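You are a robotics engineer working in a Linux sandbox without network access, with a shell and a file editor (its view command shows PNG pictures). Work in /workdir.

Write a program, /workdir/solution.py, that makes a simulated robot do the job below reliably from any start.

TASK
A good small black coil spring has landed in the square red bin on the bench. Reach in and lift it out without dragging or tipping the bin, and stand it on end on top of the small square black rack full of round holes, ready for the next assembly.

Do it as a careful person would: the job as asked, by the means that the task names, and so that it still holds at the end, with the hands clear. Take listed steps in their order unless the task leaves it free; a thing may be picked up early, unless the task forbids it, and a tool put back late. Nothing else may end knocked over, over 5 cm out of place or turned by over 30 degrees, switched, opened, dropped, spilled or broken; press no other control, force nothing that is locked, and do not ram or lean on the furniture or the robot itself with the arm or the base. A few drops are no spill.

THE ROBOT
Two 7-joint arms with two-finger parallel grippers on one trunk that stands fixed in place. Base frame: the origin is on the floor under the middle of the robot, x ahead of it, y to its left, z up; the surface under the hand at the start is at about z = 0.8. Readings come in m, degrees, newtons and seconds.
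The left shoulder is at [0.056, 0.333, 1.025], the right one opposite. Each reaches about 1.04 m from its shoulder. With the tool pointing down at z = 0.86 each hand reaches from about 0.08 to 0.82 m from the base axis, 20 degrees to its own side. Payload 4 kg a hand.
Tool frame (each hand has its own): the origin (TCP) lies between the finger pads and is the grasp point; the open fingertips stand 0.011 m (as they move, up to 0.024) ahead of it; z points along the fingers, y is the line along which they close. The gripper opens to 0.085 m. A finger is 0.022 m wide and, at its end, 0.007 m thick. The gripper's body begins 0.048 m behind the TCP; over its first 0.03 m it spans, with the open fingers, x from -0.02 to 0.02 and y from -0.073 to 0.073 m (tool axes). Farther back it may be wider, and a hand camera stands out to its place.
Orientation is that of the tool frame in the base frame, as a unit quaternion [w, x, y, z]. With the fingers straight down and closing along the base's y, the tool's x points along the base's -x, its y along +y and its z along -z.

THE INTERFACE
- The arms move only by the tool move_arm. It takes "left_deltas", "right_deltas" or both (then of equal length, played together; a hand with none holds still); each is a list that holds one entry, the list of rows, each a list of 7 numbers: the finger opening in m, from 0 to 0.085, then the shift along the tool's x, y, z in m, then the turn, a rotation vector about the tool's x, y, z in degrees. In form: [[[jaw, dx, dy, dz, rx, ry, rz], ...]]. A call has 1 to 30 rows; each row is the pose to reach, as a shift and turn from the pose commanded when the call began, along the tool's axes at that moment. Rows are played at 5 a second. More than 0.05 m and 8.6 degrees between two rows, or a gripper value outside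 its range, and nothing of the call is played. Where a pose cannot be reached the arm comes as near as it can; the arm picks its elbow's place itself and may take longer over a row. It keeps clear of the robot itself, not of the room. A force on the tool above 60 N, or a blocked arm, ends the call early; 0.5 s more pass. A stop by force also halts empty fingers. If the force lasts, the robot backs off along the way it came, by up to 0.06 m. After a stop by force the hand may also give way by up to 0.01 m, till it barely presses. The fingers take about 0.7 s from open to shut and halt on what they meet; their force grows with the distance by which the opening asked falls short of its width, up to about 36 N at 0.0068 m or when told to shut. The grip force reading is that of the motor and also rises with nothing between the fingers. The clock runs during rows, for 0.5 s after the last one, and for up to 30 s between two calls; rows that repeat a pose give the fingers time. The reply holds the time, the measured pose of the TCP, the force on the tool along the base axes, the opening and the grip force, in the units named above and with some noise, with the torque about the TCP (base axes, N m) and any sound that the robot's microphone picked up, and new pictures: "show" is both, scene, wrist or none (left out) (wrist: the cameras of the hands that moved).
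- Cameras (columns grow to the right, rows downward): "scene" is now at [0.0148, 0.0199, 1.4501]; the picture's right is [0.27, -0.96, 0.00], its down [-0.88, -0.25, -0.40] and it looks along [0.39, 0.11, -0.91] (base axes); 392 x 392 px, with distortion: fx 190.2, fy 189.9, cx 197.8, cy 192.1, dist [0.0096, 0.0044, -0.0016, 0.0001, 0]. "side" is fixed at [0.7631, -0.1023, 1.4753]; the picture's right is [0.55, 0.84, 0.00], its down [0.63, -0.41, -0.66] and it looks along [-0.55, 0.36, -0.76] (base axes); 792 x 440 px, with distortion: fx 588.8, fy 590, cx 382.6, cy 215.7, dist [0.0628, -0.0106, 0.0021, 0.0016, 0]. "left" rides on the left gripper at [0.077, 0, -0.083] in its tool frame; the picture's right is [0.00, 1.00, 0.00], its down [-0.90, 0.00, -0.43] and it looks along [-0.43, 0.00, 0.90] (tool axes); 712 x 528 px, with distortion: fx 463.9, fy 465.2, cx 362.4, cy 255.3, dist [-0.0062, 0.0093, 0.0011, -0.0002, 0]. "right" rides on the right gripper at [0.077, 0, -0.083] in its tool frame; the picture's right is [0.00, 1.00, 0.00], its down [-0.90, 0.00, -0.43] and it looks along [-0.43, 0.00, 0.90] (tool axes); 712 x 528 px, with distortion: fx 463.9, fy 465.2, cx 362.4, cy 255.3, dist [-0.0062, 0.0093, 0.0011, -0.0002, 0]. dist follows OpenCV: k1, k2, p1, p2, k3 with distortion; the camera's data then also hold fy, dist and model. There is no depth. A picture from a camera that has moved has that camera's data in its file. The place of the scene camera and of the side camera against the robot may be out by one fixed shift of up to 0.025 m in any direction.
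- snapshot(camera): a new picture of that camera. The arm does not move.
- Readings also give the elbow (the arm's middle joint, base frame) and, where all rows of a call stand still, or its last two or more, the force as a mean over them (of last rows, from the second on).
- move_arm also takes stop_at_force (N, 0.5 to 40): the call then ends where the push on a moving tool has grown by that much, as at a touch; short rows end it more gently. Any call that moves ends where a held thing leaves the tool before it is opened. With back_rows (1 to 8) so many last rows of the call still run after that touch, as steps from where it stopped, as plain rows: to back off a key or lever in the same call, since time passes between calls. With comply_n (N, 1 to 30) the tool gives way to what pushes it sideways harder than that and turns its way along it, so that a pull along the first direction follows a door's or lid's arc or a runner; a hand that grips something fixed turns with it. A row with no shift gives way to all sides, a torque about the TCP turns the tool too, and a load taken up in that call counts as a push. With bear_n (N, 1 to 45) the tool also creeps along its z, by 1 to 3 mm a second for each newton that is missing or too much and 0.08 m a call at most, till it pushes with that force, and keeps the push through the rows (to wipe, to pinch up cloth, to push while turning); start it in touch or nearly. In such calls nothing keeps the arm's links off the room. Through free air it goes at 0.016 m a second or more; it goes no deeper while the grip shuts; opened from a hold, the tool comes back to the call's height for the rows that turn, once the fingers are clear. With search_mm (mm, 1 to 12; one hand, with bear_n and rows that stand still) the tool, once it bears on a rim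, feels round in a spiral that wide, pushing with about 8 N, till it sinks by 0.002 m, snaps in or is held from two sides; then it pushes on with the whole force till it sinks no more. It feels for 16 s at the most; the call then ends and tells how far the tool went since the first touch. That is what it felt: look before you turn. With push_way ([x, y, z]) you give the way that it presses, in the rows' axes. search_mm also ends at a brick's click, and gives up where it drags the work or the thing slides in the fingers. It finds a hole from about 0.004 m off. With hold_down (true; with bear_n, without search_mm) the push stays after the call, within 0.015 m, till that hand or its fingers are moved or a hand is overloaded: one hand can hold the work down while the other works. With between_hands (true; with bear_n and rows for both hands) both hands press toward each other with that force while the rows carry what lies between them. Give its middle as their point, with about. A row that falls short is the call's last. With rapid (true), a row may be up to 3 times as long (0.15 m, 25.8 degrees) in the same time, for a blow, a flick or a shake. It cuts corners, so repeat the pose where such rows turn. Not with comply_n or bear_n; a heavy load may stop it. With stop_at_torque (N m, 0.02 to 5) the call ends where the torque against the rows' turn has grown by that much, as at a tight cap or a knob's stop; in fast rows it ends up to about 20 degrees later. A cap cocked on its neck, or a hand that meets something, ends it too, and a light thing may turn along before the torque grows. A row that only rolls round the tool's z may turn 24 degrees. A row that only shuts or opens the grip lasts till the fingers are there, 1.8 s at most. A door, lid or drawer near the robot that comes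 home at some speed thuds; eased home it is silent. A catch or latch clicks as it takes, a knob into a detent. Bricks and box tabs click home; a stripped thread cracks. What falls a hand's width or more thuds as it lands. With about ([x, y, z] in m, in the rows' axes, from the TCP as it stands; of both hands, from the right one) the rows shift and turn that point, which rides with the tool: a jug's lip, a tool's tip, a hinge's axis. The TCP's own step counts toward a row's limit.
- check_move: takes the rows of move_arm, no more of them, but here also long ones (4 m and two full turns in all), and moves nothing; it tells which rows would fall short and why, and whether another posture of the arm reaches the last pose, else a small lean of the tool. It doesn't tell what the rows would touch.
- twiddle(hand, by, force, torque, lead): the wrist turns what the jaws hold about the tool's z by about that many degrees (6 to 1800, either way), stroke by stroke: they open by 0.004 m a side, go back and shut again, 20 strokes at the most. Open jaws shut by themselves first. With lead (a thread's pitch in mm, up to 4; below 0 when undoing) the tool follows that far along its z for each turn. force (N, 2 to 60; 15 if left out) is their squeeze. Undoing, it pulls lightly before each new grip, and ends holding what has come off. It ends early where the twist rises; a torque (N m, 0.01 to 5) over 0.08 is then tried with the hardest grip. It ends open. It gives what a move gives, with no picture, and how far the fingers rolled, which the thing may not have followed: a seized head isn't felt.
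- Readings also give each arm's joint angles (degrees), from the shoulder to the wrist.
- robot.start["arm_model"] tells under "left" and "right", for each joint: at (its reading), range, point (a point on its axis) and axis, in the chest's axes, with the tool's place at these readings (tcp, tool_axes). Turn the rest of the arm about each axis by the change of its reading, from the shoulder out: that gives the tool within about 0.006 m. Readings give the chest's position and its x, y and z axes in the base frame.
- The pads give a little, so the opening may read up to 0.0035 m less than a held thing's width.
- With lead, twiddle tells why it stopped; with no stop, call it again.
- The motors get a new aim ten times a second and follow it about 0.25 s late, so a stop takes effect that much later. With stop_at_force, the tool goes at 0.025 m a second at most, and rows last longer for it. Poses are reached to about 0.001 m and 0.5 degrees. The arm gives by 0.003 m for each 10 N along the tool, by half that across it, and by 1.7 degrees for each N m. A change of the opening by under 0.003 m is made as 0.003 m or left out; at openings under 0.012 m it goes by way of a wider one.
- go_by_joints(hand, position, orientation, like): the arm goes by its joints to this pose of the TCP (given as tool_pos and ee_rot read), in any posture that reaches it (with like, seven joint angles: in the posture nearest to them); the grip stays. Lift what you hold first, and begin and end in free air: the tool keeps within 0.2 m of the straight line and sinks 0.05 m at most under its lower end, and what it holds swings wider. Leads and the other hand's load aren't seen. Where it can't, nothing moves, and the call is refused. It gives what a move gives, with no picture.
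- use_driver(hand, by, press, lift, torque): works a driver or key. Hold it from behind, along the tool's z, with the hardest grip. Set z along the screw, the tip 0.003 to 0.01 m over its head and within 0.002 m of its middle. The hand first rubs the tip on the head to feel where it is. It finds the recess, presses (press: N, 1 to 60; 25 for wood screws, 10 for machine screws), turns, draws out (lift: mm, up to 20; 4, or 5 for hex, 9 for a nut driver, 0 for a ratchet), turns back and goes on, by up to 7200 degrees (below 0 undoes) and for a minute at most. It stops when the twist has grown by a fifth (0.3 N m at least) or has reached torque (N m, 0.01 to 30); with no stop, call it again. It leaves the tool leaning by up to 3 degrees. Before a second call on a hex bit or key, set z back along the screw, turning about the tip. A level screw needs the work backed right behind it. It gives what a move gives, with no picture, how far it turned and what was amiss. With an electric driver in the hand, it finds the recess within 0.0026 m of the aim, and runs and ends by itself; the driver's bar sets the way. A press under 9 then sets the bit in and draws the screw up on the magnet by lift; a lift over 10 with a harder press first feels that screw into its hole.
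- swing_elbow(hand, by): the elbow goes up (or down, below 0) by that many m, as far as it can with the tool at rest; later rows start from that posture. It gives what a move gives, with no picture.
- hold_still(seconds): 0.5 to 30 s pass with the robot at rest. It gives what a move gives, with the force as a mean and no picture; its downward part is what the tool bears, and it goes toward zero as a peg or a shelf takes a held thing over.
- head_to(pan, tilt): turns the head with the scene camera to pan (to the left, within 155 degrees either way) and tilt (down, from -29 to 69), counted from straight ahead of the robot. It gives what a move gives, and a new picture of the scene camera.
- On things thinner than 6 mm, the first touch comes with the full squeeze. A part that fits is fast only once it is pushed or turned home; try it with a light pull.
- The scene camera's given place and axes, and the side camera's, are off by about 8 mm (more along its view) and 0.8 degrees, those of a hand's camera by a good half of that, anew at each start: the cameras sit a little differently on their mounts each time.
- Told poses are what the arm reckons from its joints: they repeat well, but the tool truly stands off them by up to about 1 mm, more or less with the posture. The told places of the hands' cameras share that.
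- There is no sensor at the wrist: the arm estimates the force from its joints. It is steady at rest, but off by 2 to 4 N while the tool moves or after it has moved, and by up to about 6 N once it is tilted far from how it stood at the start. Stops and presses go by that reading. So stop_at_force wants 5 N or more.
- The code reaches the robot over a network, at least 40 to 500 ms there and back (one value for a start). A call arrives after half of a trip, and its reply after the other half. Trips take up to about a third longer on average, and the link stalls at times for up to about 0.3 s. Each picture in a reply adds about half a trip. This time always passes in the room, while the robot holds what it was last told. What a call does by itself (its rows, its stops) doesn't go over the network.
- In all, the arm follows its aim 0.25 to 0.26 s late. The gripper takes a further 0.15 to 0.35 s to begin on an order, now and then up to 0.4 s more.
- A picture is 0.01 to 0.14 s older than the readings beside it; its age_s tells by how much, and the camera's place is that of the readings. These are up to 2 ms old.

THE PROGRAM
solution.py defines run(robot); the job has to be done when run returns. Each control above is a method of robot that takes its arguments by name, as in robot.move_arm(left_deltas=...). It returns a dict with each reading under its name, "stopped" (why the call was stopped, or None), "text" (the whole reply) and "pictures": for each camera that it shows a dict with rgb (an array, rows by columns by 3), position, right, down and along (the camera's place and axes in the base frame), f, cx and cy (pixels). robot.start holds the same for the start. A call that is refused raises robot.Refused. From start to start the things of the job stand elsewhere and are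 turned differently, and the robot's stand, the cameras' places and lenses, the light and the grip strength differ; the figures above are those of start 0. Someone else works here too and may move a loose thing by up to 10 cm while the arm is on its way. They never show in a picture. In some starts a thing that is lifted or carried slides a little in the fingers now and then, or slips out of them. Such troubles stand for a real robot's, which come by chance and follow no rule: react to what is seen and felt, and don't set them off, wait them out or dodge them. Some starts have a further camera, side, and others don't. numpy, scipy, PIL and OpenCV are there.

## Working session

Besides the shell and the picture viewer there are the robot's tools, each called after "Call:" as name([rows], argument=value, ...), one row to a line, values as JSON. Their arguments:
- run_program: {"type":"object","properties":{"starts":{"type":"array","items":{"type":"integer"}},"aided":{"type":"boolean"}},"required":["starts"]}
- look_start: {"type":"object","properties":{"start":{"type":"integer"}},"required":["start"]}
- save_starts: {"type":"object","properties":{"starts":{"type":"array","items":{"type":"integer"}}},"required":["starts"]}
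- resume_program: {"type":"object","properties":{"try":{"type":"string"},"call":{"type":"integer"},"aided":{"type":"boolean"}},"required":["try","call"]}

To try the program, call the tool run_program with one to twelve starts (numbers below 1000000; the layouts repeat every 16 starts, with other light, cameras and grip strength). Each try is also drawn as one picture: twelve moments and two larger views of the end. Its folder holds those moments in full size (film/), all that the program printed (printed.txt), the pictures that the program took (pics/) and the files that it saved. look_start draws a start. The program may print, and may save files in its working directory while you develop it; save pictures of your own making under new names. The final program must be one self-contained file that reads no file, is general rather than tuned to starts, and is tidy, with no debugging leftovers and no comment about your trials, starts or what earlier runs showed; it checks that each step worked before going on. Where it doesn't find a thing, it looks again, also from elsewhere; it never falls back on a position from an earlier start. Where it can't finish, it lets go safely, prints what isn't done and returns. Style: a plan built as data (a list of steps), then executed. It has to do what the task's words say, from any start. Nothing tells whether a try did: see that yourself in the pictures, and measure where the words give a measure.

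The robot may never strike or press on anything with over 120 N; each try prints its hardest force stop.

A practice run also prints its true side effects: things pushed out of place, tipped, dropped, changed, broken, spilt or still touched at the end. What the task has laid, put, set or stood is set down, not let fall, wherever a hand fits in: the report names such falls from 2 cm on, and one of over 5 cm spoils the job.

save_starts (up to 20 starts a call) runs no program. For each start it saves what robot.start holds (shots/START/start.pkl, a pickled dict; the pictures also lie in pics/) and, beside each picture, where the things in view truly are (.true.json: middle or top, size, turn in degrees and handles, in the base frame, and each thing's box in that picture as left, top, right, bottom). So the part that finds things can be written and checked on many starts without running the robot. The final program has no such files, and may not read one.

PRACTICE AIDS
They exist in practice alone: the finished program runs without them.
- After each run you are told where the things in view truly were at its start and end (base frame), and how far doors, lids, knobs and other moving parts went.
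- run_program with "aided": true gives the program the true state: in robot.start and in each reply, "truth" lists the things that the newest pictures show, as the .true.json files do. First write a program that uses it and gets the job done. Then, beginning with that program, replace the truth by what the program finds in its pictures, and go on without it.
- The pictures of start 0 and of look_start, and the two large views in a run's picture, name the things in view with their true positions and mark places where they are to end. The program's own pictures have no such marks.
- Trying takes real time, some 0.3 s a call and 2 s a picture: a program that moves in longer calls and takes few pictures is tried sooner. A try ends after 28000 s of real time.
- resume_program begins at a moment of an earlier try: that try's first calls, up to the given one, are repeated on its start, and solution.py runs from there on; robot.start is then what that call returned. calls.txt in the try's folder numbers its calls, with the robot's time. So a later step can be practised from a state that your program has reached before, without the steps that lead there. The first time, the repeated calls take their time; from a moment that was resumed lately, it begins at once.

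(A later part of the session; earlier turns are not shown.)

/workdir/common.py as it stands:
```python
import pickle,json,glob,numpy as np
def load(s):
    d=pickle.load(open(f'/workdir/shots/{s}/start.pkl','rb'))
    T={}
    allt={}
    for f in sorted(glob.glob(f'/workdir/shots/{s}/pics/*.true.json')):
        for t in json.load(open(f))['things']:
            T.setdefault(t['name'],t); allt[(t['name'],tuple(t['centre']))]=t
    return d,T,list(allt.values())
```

View /workdir/m_side.png

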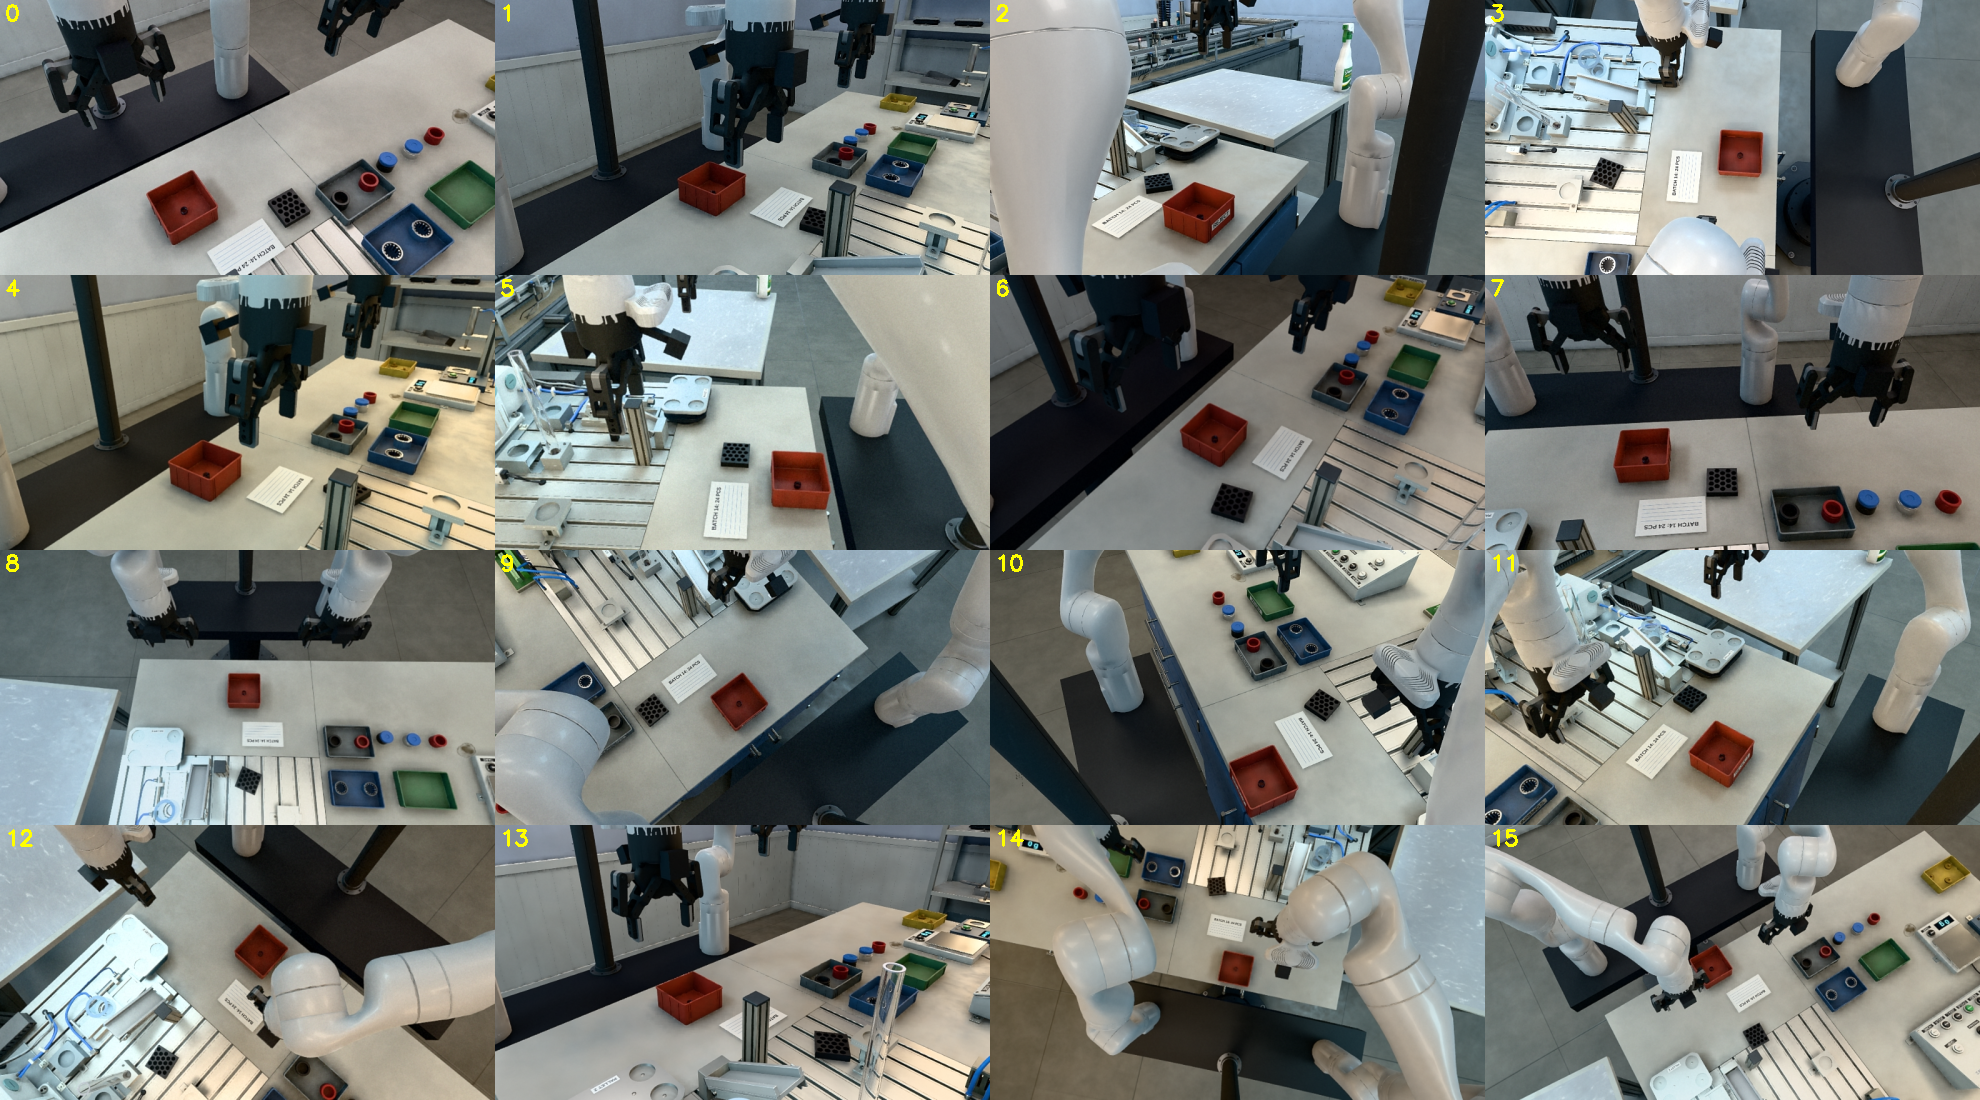

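View /workdir/m_scene.png

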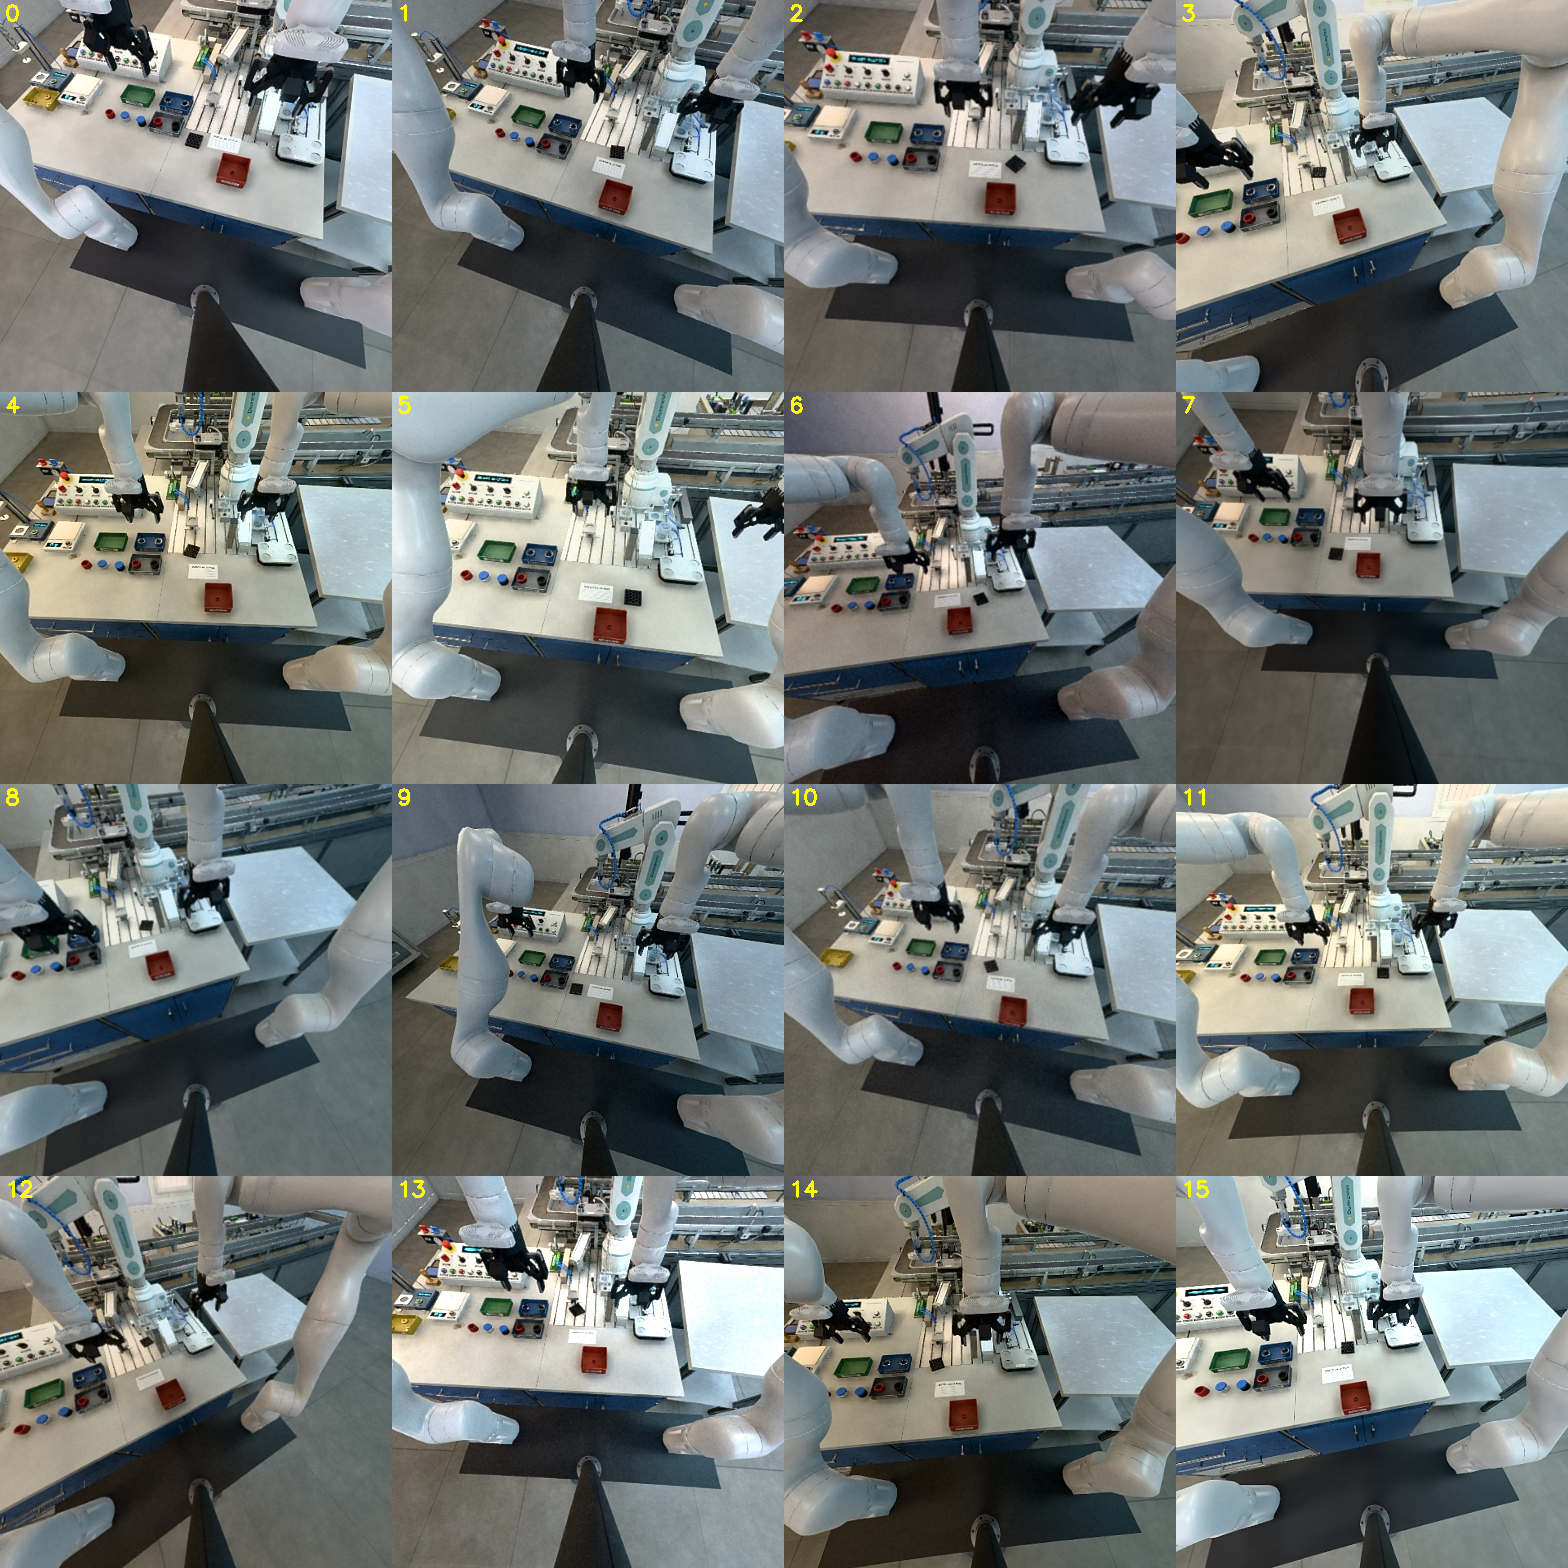

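```bash
cd /workdir; python3 - <<'E'
from common import *
import cv2
for s in range(16):
    d,T,A=load(s)
    b=np.array(T['reject bin']['centre'])
    print(s,'rack-bin',np.round(np.array(T['black pin rack']['centre'])-b,3)[:2],'tray-bin', np.round(np.array(T['housing tray']['centre'])-b,3)[:2], [ (n,T[n]) for n in ['clear spring tube','magazine pusher'] if n in T and s in (1,3)])
d,T,A=load(12)
cv2.imwrite('v.png',np.vstack([np.hstack([load(s)[0]['pictures']['left']['rgb'] for s in ss]) for ss in [(12,3),(2,5)]])[...,::-1])
E
```

```text
0 rack-bin [0.109 0.181] tray-bin [0.155 0.315] []
1 rack-bin [0.222 0.046] tray-bin [0.155 0.315] [('clear spring tube', {'name': 'clear spring tube', 'centre': [0.777, -0.041, 0.94], 'size': [0.022, 0.022, 0.25], 'yaw': -90.0, 'tilt': 0, 'foot_top_z': [0.815, 1.065]}), ('magazine pusher', {'name': 'magazine pusher', 'centre': [0.747, -0.197, 0.825], 'moves': 'slides', 'axis': [-1.0, 0.0, 0.0], 'now': -0.0, 'shut_open': [0.0, 0.052]})]
2 rack-bin [ 0.167 -0.06 ] tray-bin [0.155 0.315] []
3 rack-bin [0.327 0.066] tray-bin [0.155 0.315] [('clear spring tube', {'name': 'clear spring tube', 'centre': [0.827, -0.091, 0.94], 'size': [0.022, 0.022, 0.25], 'yaw': -90.0, 'tilt': 0, 'foot_top_z': [0.815, 1.065]}), ('magazine pusher', {'name': 'magazine pusher', 'centre': [0.797, -0.247, 0.825], 'moves': 'slides', 'axis': [-1.0, 0.0, 0.0], 'now': -0.0, 'shut_open': [0.0, 0.052]})]
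4 rack-bin [0.243 0.116] tray-bin [0.155 0.315] []
5 rack-bin [ 0.128 -0.079] tray-bin [0.155 0.315] []
6 rack-bin [ 0.118 -0.106] tray-bin [0.155 0.315] []
7 rack-bin [0.069 0.158] tray-bin [0.155 0.315] []
8 rack-bin [0.272 0.016] tray-bin [0.155 0.315] []
9 rack-bin [0.124 0.185] tray-bin [0.155 0.315] []
10 rack-bin [0.222 0.118] tray-bin [0.155 0.315] []
11 rack-bin [ 0.166 -0.101] tray-bin [0.155 0.315] []
12 rack-bin [ 0.383 -0.001] tray-bin [0.155 0.315] []
13 rack-bin [0.293 0.099] tray-bin [0.155 0.315] []
14 rack-bin [0.271 0.124] tray-bin [0.155 0.315] []
15 rack-bin [0.264 0.   ] tray-bin [0.155 0.315] []
```

View /workdir/v.png

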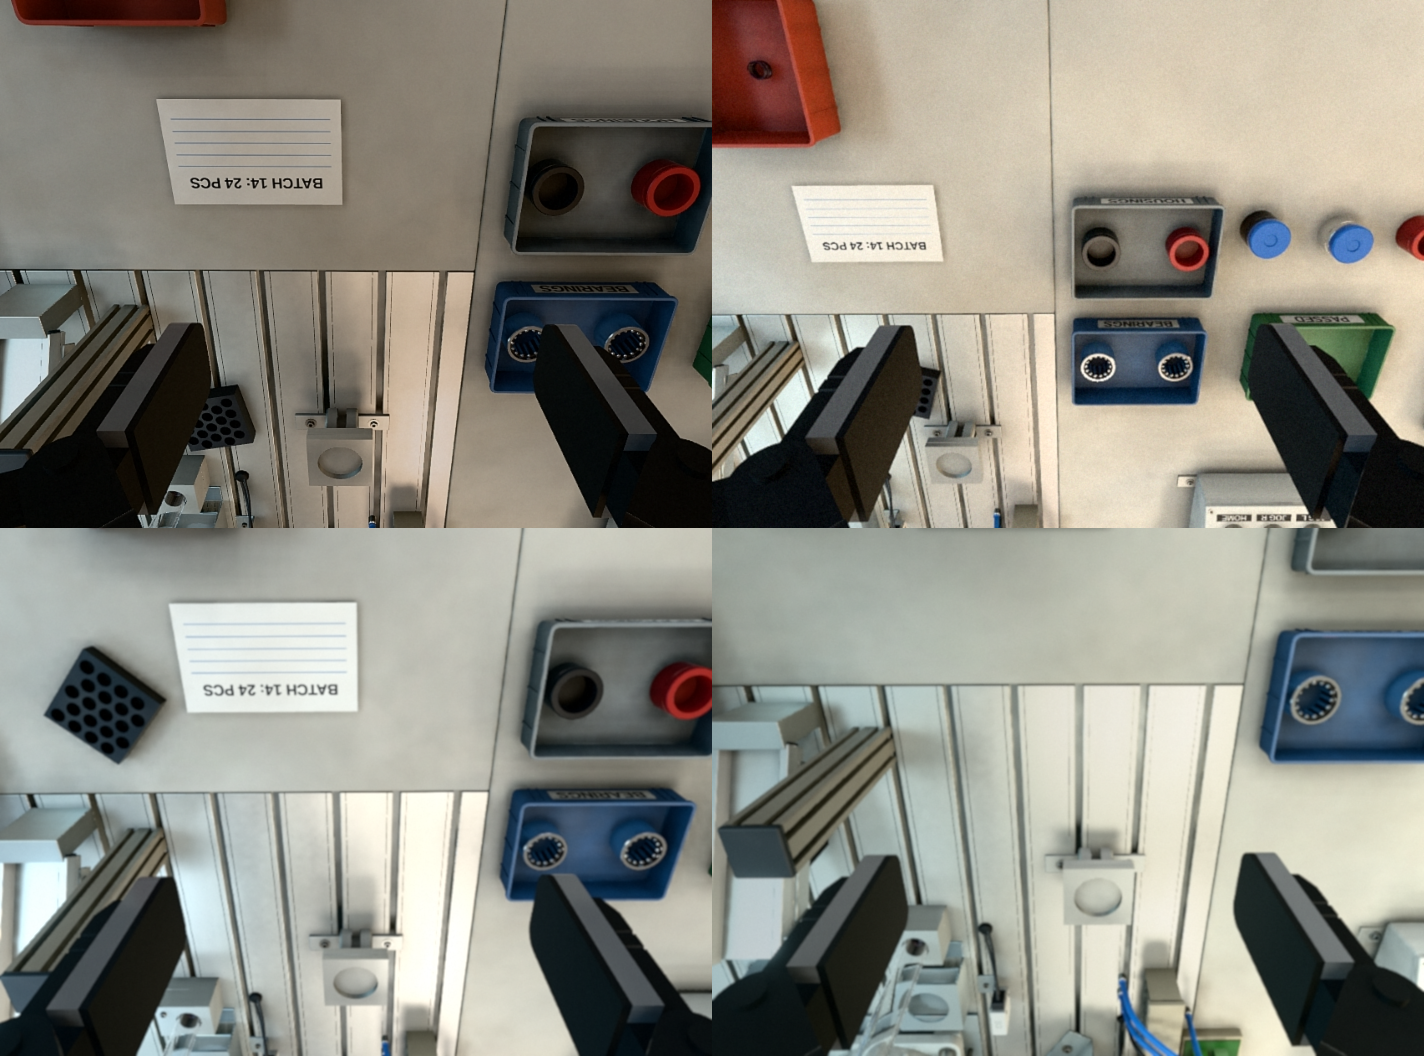

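```bash
mkdir -p /workdir/dev; cd /workdir; cat > dev/base.py <<'E'
import numpy as np, pickle
from scipy.spatial.transform import Rotation as Rot
def rot_of(q): return Rot.from_quat([q[1],q[2],q[3],q[0]]).as_matrix()
def quat_of(R):
    q=Rot.from_matrix(R).as_quat(); return [float(q[3]),float(q[0]),float(q[1]),float(q[2])]
DOWN=np.diag([-1.,1,-1])
def down(yaw=0,pitch=0,roll=0):
    return Rot.from_euler('z',yaw,degrees=True).as_matrix()@DOWN@Rot.from_euler('yx',[pitch,roll],degrees=True).as_matrix()
class Arm:
    def __init__(s,robot,side,log):
        s.r=robot; s.side=side; s.last=robot.start; s.jaw=min(0.085,s.last[side+'_width']); s.log=log
    @property
    def p(s): return np.array(s.last[s.side+'_tool_pos'])
    @property
    def R(s): return rot_of(s.last[s.side+'_ee_rot'])
    def go(s,p=None,R=None,jaw=None,step=0.04,show='none',hold=1,tag='',**kw):
        p0,R0=s.p,s.R
        p=p0 if p is None else np.array(p,float); R=R0 if R is None else R
        if jaw is not None: s.jaw=jaw
        d=R0.T@(p-p0); rv=np.degrees(Rot.from_matrix(R0.T@R).as_rotvec())
        n=int(max(1,np.ceil(np.linalg.norm(d)/step),np.ceil(np.linalg.norm(rv)/8)))
        rows=[[s.jaw,*map(float,d*i/n),*map(float,rv*i/n)] for i in range(1,n+1)]
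        rows+=[rows[-1]]*hold
        s.last=s.r.move_arm(**{s.side+'_deltas':[rows[:30]]},show=show,**kw)
        L=s.last
        print(tag,s.side,'t',L['time_s'],'err',np.round((s.p-p)*1000,1),'ang',round(np.degrees(Rot.from_matrix(s.R.T@R).magnitude()),2),'w',L[s.side+'_width'],'gf',L[s.side+'_grasp_force'],'F',L[s.side+'_wrist_force'],L['stopped'],L[s.side+'_joint angles'])
        if show!='none': s.log.append((tag,L))
        return L
E
cat dev/base.py > solution.py; cat >> solution.py <<'E'
def run(robot):
    log=[]
    R=Arm(robot,'right',log); L=Arm(robot,'left',log)
    print(robot.start['truth'] if not isinstance(robot.start['truth'],list) else robot.start['truth'][:3])
    tr=robot.start['truth']; tr=tr['things'] if isinstance(tr,dict) else tr
    T={t['name']:t for t in tr}
    b=np.array(T['reject bin']['centre']); k=np.array(T['black pin rack']['centre'])
    try:
        R.go([0.42,-0.15,1.1],down(0),jaw=0.014)
        L.go([0.42,0.15,1.12],down(-90))
        L.go([0.42,0.13,1.2],down(-90,-45))
        for yaw in (0,45,90,-45,-90):
            R.go(None,down(yaw))
            s=robot.snapshot(camera='left'); log.append((f'hand{yaw}',s)); 
        print(s['text'], list(s))
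        R.go(None,None,jaw=0.03,hold=3); log.append(('hand_open',robot.snapshot(camera='left')))
        L.go([0.42,0.3,1.12],down(0))
        R.go([b[0],b[1],1.05],down(0),jaw=0.085,show='wrist',tag='bin_hi')
        R.go([b[0],b[1],0.95],down(0),jaw=0.085,show='wrist',tag='bin_mid')
        R.go([b[0],b[1],0.89],down(0),jaw=0.034,show='wrist',tag='bin_low',hold=3)
        R.go([b[0],b[1],0.845],down(0),show='wrist',tag='bin_in',stop_at_force=8,step=0.01)
        R.go([b[0],b[1],0.829],down(0),show='both',tag='pre',stop_at_force=8,step=0.004)
        o=R.go(None,None,jaw=0.010,show='wrist',tag='grip',hold=4); print(o['text'])
        R.go([b[0],b[1],0.9],down(0),show='both',tag='lift',step=0.01)
        R.go([b[0],b[1]-0.12,0.9],down(0),show='both',tag='carry',step=0.02)
        for t,l in log:
            tr=l.get('truth',[]); tr=tr['things'] if isinstance(tr,dict) else tr
            print(t,[ (x['centre'],x['tilt']) for x in tr if x['name']=='coil spring'])
        R.go([b[0],b[1]-0.12,0.8265],down(0),show='wrist',tag='put',step=0.01,stop_at_force=8)
        R.go(None,None,jaw=0.03,show='wrist',tag='rel',hold=4)
        R.go([b[0],b[1]-0.12,0.88],down(0),show='wrist',tag='up',step=0.01)
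        R.go([b[0],b[1]-0.12,1.02],down(0),jaw=0.085)
        R.go([k[0]-0.03,k[1],1.02],down(0),show='wrist',tag='rack')
        R.go([k[0]-0.03,k[1]+0.05,1.02],down(0),show='wrist',tag='rack2')
        R.go([k[0]-0.03,k[1]-0.05,1.02],down(0),show='wrist',tag='rack3')
        R.go([k[0]+0.03,k[1],1.02],down(0),show='wrist',tag='rack4')
    finally:
        pickle.dump(log,open('log.pkl','wb'))
E
```

```text
(no output)
```

Call:
run_program(starts=[15], aided=true)

```text
start 15: the program ran to its end; ended at 66 s after 32 calls; force stops 0; side effects: none; picture: runs/002_start15/film.png
truly, at the start (base frame, m): coil spring middle [0.322, 0.0, 0.808], turned -90.0 degrees; black pin rack middle [0.586, 0.0, 0.807], turned -94.0 degrees; reject bin middle [0.322, 0.0, 0.825], turned -90.0 degrees; cylinder housing middle [0.477, 0.275, 0.814], turned -90.0 degrees; workpiece pallet middle [0.582, -0.26, 0.823], turned -90.0 degrees; index card middle [0.457, 0.06, 0.801], turned -90.0 degrees; housing tray middle [0.477, 0.315, 0.814], turned -90.0 degrees; cylinder housing middle [0.477, 0.355, 0.814], turned -90.0 degrees; roller bearing middle [0.607, 0.275, 0.813], turned -90.0 degrees; bearing tray middle [0.607, 0.315, 0.814], turned -90.0 degrees; housing cap middle [0.462, 0.425, 0.825], turned -90.0 degrees; roller bearing middle [0.607, 0.355, 0.813], turned -90.0 degrees; assembled cylinder middle [0.462, 0.425, 0.811], turned -90.0 degrees; cylinder housing middle [0.748, -0.194, 0.825], turned -90.0 degrees; clear spring tube middle [0.827, -0.041, 0.94], turned -90.0 degrees; housing cap middle [0.467, 0.5, 0.825], turned -90.0 degrees
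truly, at the end (base frame, m): coil spring middle [0.323, -0.12, 0.805], turned -90.0 degrees; black pin rack middle [0.586, 0.0, 0.807], turned -94.0 degrees; reject bin middle [0.322, 0.0, 0.825], turned -90.0 degrees; clear spring tube middle [0.827, -0.041, 0.94], turned -90.0 degrees; index card middle [0.457, 0.06, 0.801], turned -90.0 degrees; cylinder housing middle [0.748, -0.194, 0.825], turned -90.0 degrees; cylinder housing middle [0.477, 0.275, 0.814], turned -90.0 degrees; housing tray middle [0.477, 0.315, 0.814], turned -90.0 degrees; cylinder housing middle [0.477, 0.355, 0.814], turned -90.0 degrees; housing cap middle [0.462, 0.425, 0.825], turned -90.0 degrees; workpiece pallet middle [0.582, -0.26, 0.823], turned -90.0 degrees; magazine pusher middle [0.797, -0.197, 0.825], slid to -0.0 (shut 0.0, open 0.052); assembled cylinder middle [0.462, 0.425, 0.811], turned -90.0 degrees; roller bearing middle [0.607, 0.275, 0.813], turned -90.0 degrees; housing cap middle [0.467, 0.5, 0.825], turned -90.0 degrees; roller bearing middle [0.607, 0.355, 0.813], turned -90.0 degrees
truly, parts that move: right cupboard door turns from 0 (shut) to 110 (open) degrees: 0 at the start, 0 to 0 on the way, 0 at the end; magazine pusher slides from 0 (shut) to 52 (open) mm: -0 at the start, -0 to -0 on the way, -0 at the end
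_width: 0.0851
left_grasp_force: 0.1
left_joint angles: [-48.1, 39.5, -104.3, 84.4, 39.4, 103.5, 130.6]
left_elbow: [0.226, 0.5349, 1.353]
right_tool_pos: [0.3218, -0.0001, 0.8297]
right_ee_rot: [0.001, 0.002, 1.0, 0.001]
right_wrist_force: [-0.6, -0.6, -0.4]
right_mean force: [-0.66, -0.62, -0.25]
right_ft_torque: [0.03, 0.07, 0.09]
right_width: 0.0143
right_grasp_force: 16.9
right_joint angles: [11.1, 54.2, -69.2, 107.4, 58.3, 63.2, 75.7]
right_elbow: [0.393, -0.2738, 1.276]
right joints allow a turn about the tool's z of: [360.0, -110.0]
chest position: [0.0, 0.0001, 1.0247]
chest axes: [[1.0, 0.0, 0.0], [0.0, 1.0, 0.0], [0.0, 0.0, 1.0]]
head pan, tilt: [-11.2, 56.6]
lift right t 44.5 err [ 0.2  0.1 -0.6] ang 0.28 w 0.0143 gf 17.3 F [-0.3, -1.4, -0.7] None [8.4, 48.4, -75.1, 102.6, 50.1, 70.6, 81.5]
carry right t 47.1 err [ 0.1 -0.2  0.3] ang 0.47 w 0.0143 gf 16.9 F [0.5, -1.4, -0.5] None [-13.7, 45.0, -84.3, 117.3, 49.5, 67.5, 87.6]
hand0 [([0.322, 0.0, 0.808], 0)]
hand45 [([0.322, 0.0, 0.808], 0)]
hand90 [([0.322, 0.0, 0.808], 0)]
hand-45 [([0.322, 0.0, 0.808], 0)]
hand-90 [([0.322, 0.0, 0.808], 0)]
hand_open [([0.322, 0.0, 0.808], 0)]
bin_hi [([0.322, 0.0, 0.808], 0)]
bin_mid [([0.322, 0.0, 0.808], 0)]
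bin_low [([0.322, 0.0, 0.808], 0)]
bin_in [([0.322, 0.0, 0.808], 0)]
pre [([0.322, 0.0, 0.808], 0)]
grip [([0.322, 0.0, 0.808], 0)]
lift [([0.322, 0.0, 0.878], 0)]
carry [([0.322, -0.12, 0.879], 0)]
put right t 51.3 err [-0.4  0.5  0. ] ang 0.47 w 0.0143 gf 17.1 F [-2.0, -0.7, 0.5] None [-8.2, 50.3, -73.7, 123.2, 60.5, 57.6, 79.4]
rel right t 53.7 err [ 1.1 -0.2  0.1] ang 0.58 w 0.0297 gf 0.1 F [-1.5, -1.2, -0.9] None [-8.0, 50.0, -73.5, 123.4, 60.8, 57.5, 78.9]
up right t 56.0 err [-0.1  0.5  0. ] ang 0.2 w 0.0297 gf 0.0 F [1.0, -1.7, -0.6] None [-12.1, 46.2, -81.4, 119.2, 52.2, 64.6, 85.2]
 right t 58.0 err [-0.4 -0.5 -0.3] ang 0.36 w 0.0851 gf 0.0 F [0.3, -0.5, -0.3] None [-21.1, 37.8, -97.5, 104.1, 37.7, 83.3, 96.9]
rack right t 60.4 err [ 0.9 -0.8 -1.4] ang 0.26 w 0.0851 gf 0.0 F [-1.2, -1.4, -0.7] None [12.5, 56.6, -73.5, 47.6, 54.6, 101.6, 121.3]
rack2 right t 62.1 err [0.3 0.7 0.8] ang 0.23 w 0.0851 gf 0.1 F [-0.3, -1.1, -0.7] None [22.0, 58.8, -70.2, 36.1, 56.1, 104.4, 123.1]
rack3 right t 63.9 err [-0.1 -0.5  0.3] ang 0.23 w 0.0851 gf 0.1 F [-0.2, -0.5, -1.1] None [3.7, 54.5, -76.5, 56.5, 53.5, 99.2, 121.0]
rack4 right t 65.8 err [-0.3  0.3 -0.3] ang 0.16 w 0.0851 gf 0.0 F [-0.3, -1.3, -0.8] None [19.8, 61.4, -69.3, 26.2, 59.2, 107.0, 134.7]
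```

```bash
cd /workdir; ls runs runs/002_start15 runs/002_start15/pics; head -50 runs/002_start15/printed.txt | cut -c1-260; python3 - <<'E'
import pickle,cv2,numpy as np
log=pickle.load(open('runs/002_start15/log.pkl','rb'))
ims=[l['pictures']['left']['rgb'] for t,l in log[:6]]
cv2.imwrite('v.png',np.vstack([np.hstack(ims[i:i+3]) for i in (0,3)])[...,::-1])
ims=[l['pictures']['right']['rgb'] for t,l in log[6:]]
print([t for t,l in log])
cv2.imwrite('v2.png',np.vstack([np.hstack(ims[i:i+3]) for i in (0,3,6)])[...,::-1])
cv2.imwrite('v3.png',np.vstack([np.hstack(ims[i:i+3]) for i in (9,12)])[...,::-1])
E
```

```text
runs:
002_start15

runs/002_start15:
calls.txt
film
film.png
log.pkl
pics
printed.txt
solution.py

runs/002_start15/pics:
000_left.json
000_left.png
000_right.json
000_right.png
000_scene.json
000_scene.png
000_side.json
000_side.png
006_left.json
006_left.png
008_left.json
008_left.png
011_left.json
011_left.png
013_left.json
013_left.png
016_left.json
016_left.png
018_left.json
018_left.png
021_right.json
021_right.png
022_right.json
022_right.png
024_right.json
024_right.png
025_right.json
025_right.png
026_right.json
026_right.png
026_scene.json
026_scene.png
027_right.json
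027_right.png
028_right.json
028_right.png
028_scene.json
028_scene.png
029_right.json
029_right.png
029_scene.json
029_scene.png
030_right.json
030_right.png
031_right.json
031_right.png
033_right.json
033_right.png
035_right.json
035_right.png
037_right.json
037_right.png
038_right.json
038_right.png
039_right.json
039_right.png
[{'name': 'coil spring', 'centre': [0.322, 0.0, 0.808], 'size': [0.014, 0.014, 0.01], 'yaw': -90.0, 'tilt': 0, 'foot_top_z': [0.803, 0.813]}, {'name': 'black pin rack', 'centre': [0.586, 0.0, 0.807], 'size': [0.06, 0.062, 0.014], 'yaw': -94.0, 'tilt': 0, 'foot
 right t 1.1 err [0.  0.  0.4] ang 0.43 w 0.014 gf 0.0 F [0.1, -1.5, 0.0] None [-4.0, 16.1, -41.3, 81.8, 10.6, 85.7, 143.2]
 left t 4.1 err [ 0.9  2.  -5.8] ang 13.08 w 0.0851 gf 0.1 F [0.3, 0.1, 0.2] None [-14.0, 54.5, -116.1, 79.1, 55.9, 117.5, 174.9]
 left t 6.3 err [-0.4 -0.2  0.7] ang 0.39 w 0.0851 gf 0.0 F [-0.4, -0.1, 1.0] None [-16.1, 76.4, -160.4, 87.3, 68.1, 112.9, 175.2]
 right t 7.5 err [ 0.4  0.2 -0.5] ang 0.43 w 0.014 gf 0.1 F [-1.1, -1.5, -0.8] None [-3.4, 16.8, -41.2, 81.1, 11.0, 86.6, 142.8]
 right t 10.2 err [ 0.1 -0.3 -0.4] ang 0.25 w 0.014 gf 0.1 F [0.3, -1.3, -0.1] None [-18.3, 25.0, -69.6, 81.2, 23.5, 89.6, 175.3]
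 right t 12.7 err [-1.3  0.  -0.7] ang 9.66 w 0.014 gf 0.0 F [0.5, -1.3, -0.5] None [-13.6, 57.4, -118.0, 81.8, 57.4, 117.5, 175.4]
 right t 17.3 err [-0.6  1.1  0.3] ang 0.12 w 0.014 gf 0.0 F [-1.1, -1.0, -1.3] None [-20.7, 30.7, -80.7, 81.3, 30.3, 92.9, 78.1]
 right t 20.0 err [-0.3 -0.6 -0.3] ang 0.2 w 0.014 gf 0.1 F [-0.8, -1.3, -1.3] None [-17.9, 24.2, -68.3, 81.6, 22.6, 89.1, 41.1]
taken ['stopped', 'text', 'taken', 'truth', 'pictures']
 right t 22.7 err [ 0.2 -0.1  0. ] ang 0.0 w 0.0301 gf 0.0 F [-0.8, -1.4, -1.3] None [-17.9, 24.2, -68.4, 81.6, 22.6, 89.1, 41.1]
 left t 26.9 err [0.2 0.7 0.5] ang 0.16 w 0.0851 gf 0.0 F [-0.3, 0.2, 1.1] None [-48.2, 39.6, -104.3, 84.3, 39.4, 103.5, 130.6]
bin_hi right t 30.4 err [ 0.6  0.8 -0.4] ang 0.16 w 0.0851 gf 0.2 F [-0.9, -0.3, -0.4] None [6.0, 39.6, -85.0, 85.4, 39.5, 90.3, 90.7]
bin_mid right t 32.1 err [ 0.  -0.7 -0.1] ang 0.26 w 0.0851 gf 0.0 F [0.0, -0.9, -0.6] None [6.6, 45.5, -80.0, 98.0, 46.1, 77.3, 84.4]
bin_low right t 34.1 err [0.  0.4 0.9] ang 0.47 w 0.0339 gf 0.0 F [-2.0, -1.6, -0.4] None [8.7, 49.6, -74.8, 102.8, 51.0, 70.3, 81.4]
bin_in right t 37.1 err [ 0.2  0.3 -0.7] ang 0.2 w 0.0339 gf 0.0 F [-1.6, -1.1, -0.3] None [10.6, 52.7, -70.1, 106.6, 56.2, 64.3, 77.6]
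pre right t 39.0 err [-0.4 -0.1  0.4] ang 0.28 w 0.0339 gf 0.1 F [-0.7, -0.6, -0.2] None [11.1, 54.3, -69.2, 107.5, 58.3, 63.2, 75.7]
grip right t 41.7 err [0.2 0.  0.3] ang 0.0 w 0.0143 gf 16.9 F [-0.6, -0.6, -0.4] None [11.1, 54.2, -69.2, 107.4, 58.3, 63.2, 75.7]
time_s: 41.7
left_tool_pos: [0.4201, 0.3003, 1.1206]
left_ee_rot: [0.0, 0.0, 1.0, 0.001]
left_wrist_force: [1.0, 0.5, 0.6]
left_mean force: [0.96, 0.44, 0.63]
left_ft_torque: [0.13, 0.08, -0.08]
left_width: 0.0851
left_grasp_force: 0.1
left_joint angles: [-48.1, 39.5, -104.3, 84.4, 39.4, 103.5, 130.6]
left_elbow: [0.226, 0.5349, 1.353]
right_tool_pos: [0.3218, -0.0001, 0.8297]
right_ee_rot: [0.001, 0.002, 1.0, 0.001]
right_wrist_force: [-0.6, -0.6, -0.4]
right_mean force: [-0.66, -0.62, -0.25]
right_ft_torque: [0.03, 0.07, 0.09]
right_width: 0.0143
right_grasp_force: 16.9
right_joint angles: [11.1, 54.2, -69.2, 107.4, 58.3, 63.2, 75.7]
right_elbow: [0.393, -0.2738, 1.276]
right joints allow a turn about the tool's z of: [360.0, -110.0]
chest position: [0.0, 0.0001, 1.0247]
chest axes: [[1.0, 0.0, 0.0], [0.0, 1.0, 0.0], [0.0, 0.0, 1.0]]
head pan, tilt: [-11.2, 56.6]
lift right t 44.5 err [ 0.2  0.1 -0.6] ang 0.28 w 0.0143 gf 17.3 F [-0.3, -1.4, -0.7] None [8.4, 48.4, -75.1, 102.6, 50.1, 70.6, 81.5]
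carry right t 47.1 err [ 0.1 -0.2  0.3] ang 0.47 w 0.0143 gf 16.9 F [0.5, -1.4, -0.5] None [-13.7, 45.0, -84.3, 117.3, 49.5, 67.5, 87.6]
hand0 [([0.322, 0.0, 0.808], 0)]
hand45 [([0.322, 0.0, 0.808], 0)]
hand90 [([0.322, 0.0, 0.808], 0)]
hand-45 [([0.322, 0.0, 0.808], 0)]
hand-90 [([0.322, 0.0, 0.808], 0)]
hand_open [([0.322, 0.0, 0.808], 0)]
bin_hi [([0.322, 0.0, 0.808], 0)]
['hand0', 'hand45', 'hand90', 'hand-45', 'hand-90', 'hand_open', 'bin_hi', 'bin_mid', 'bin_low', 'bin_in', 'pre', 'grip', 'lift', 'carry', 'put', 'rel', 'up', 'rack', 'rack2', 'rack3', 'rack4']
```

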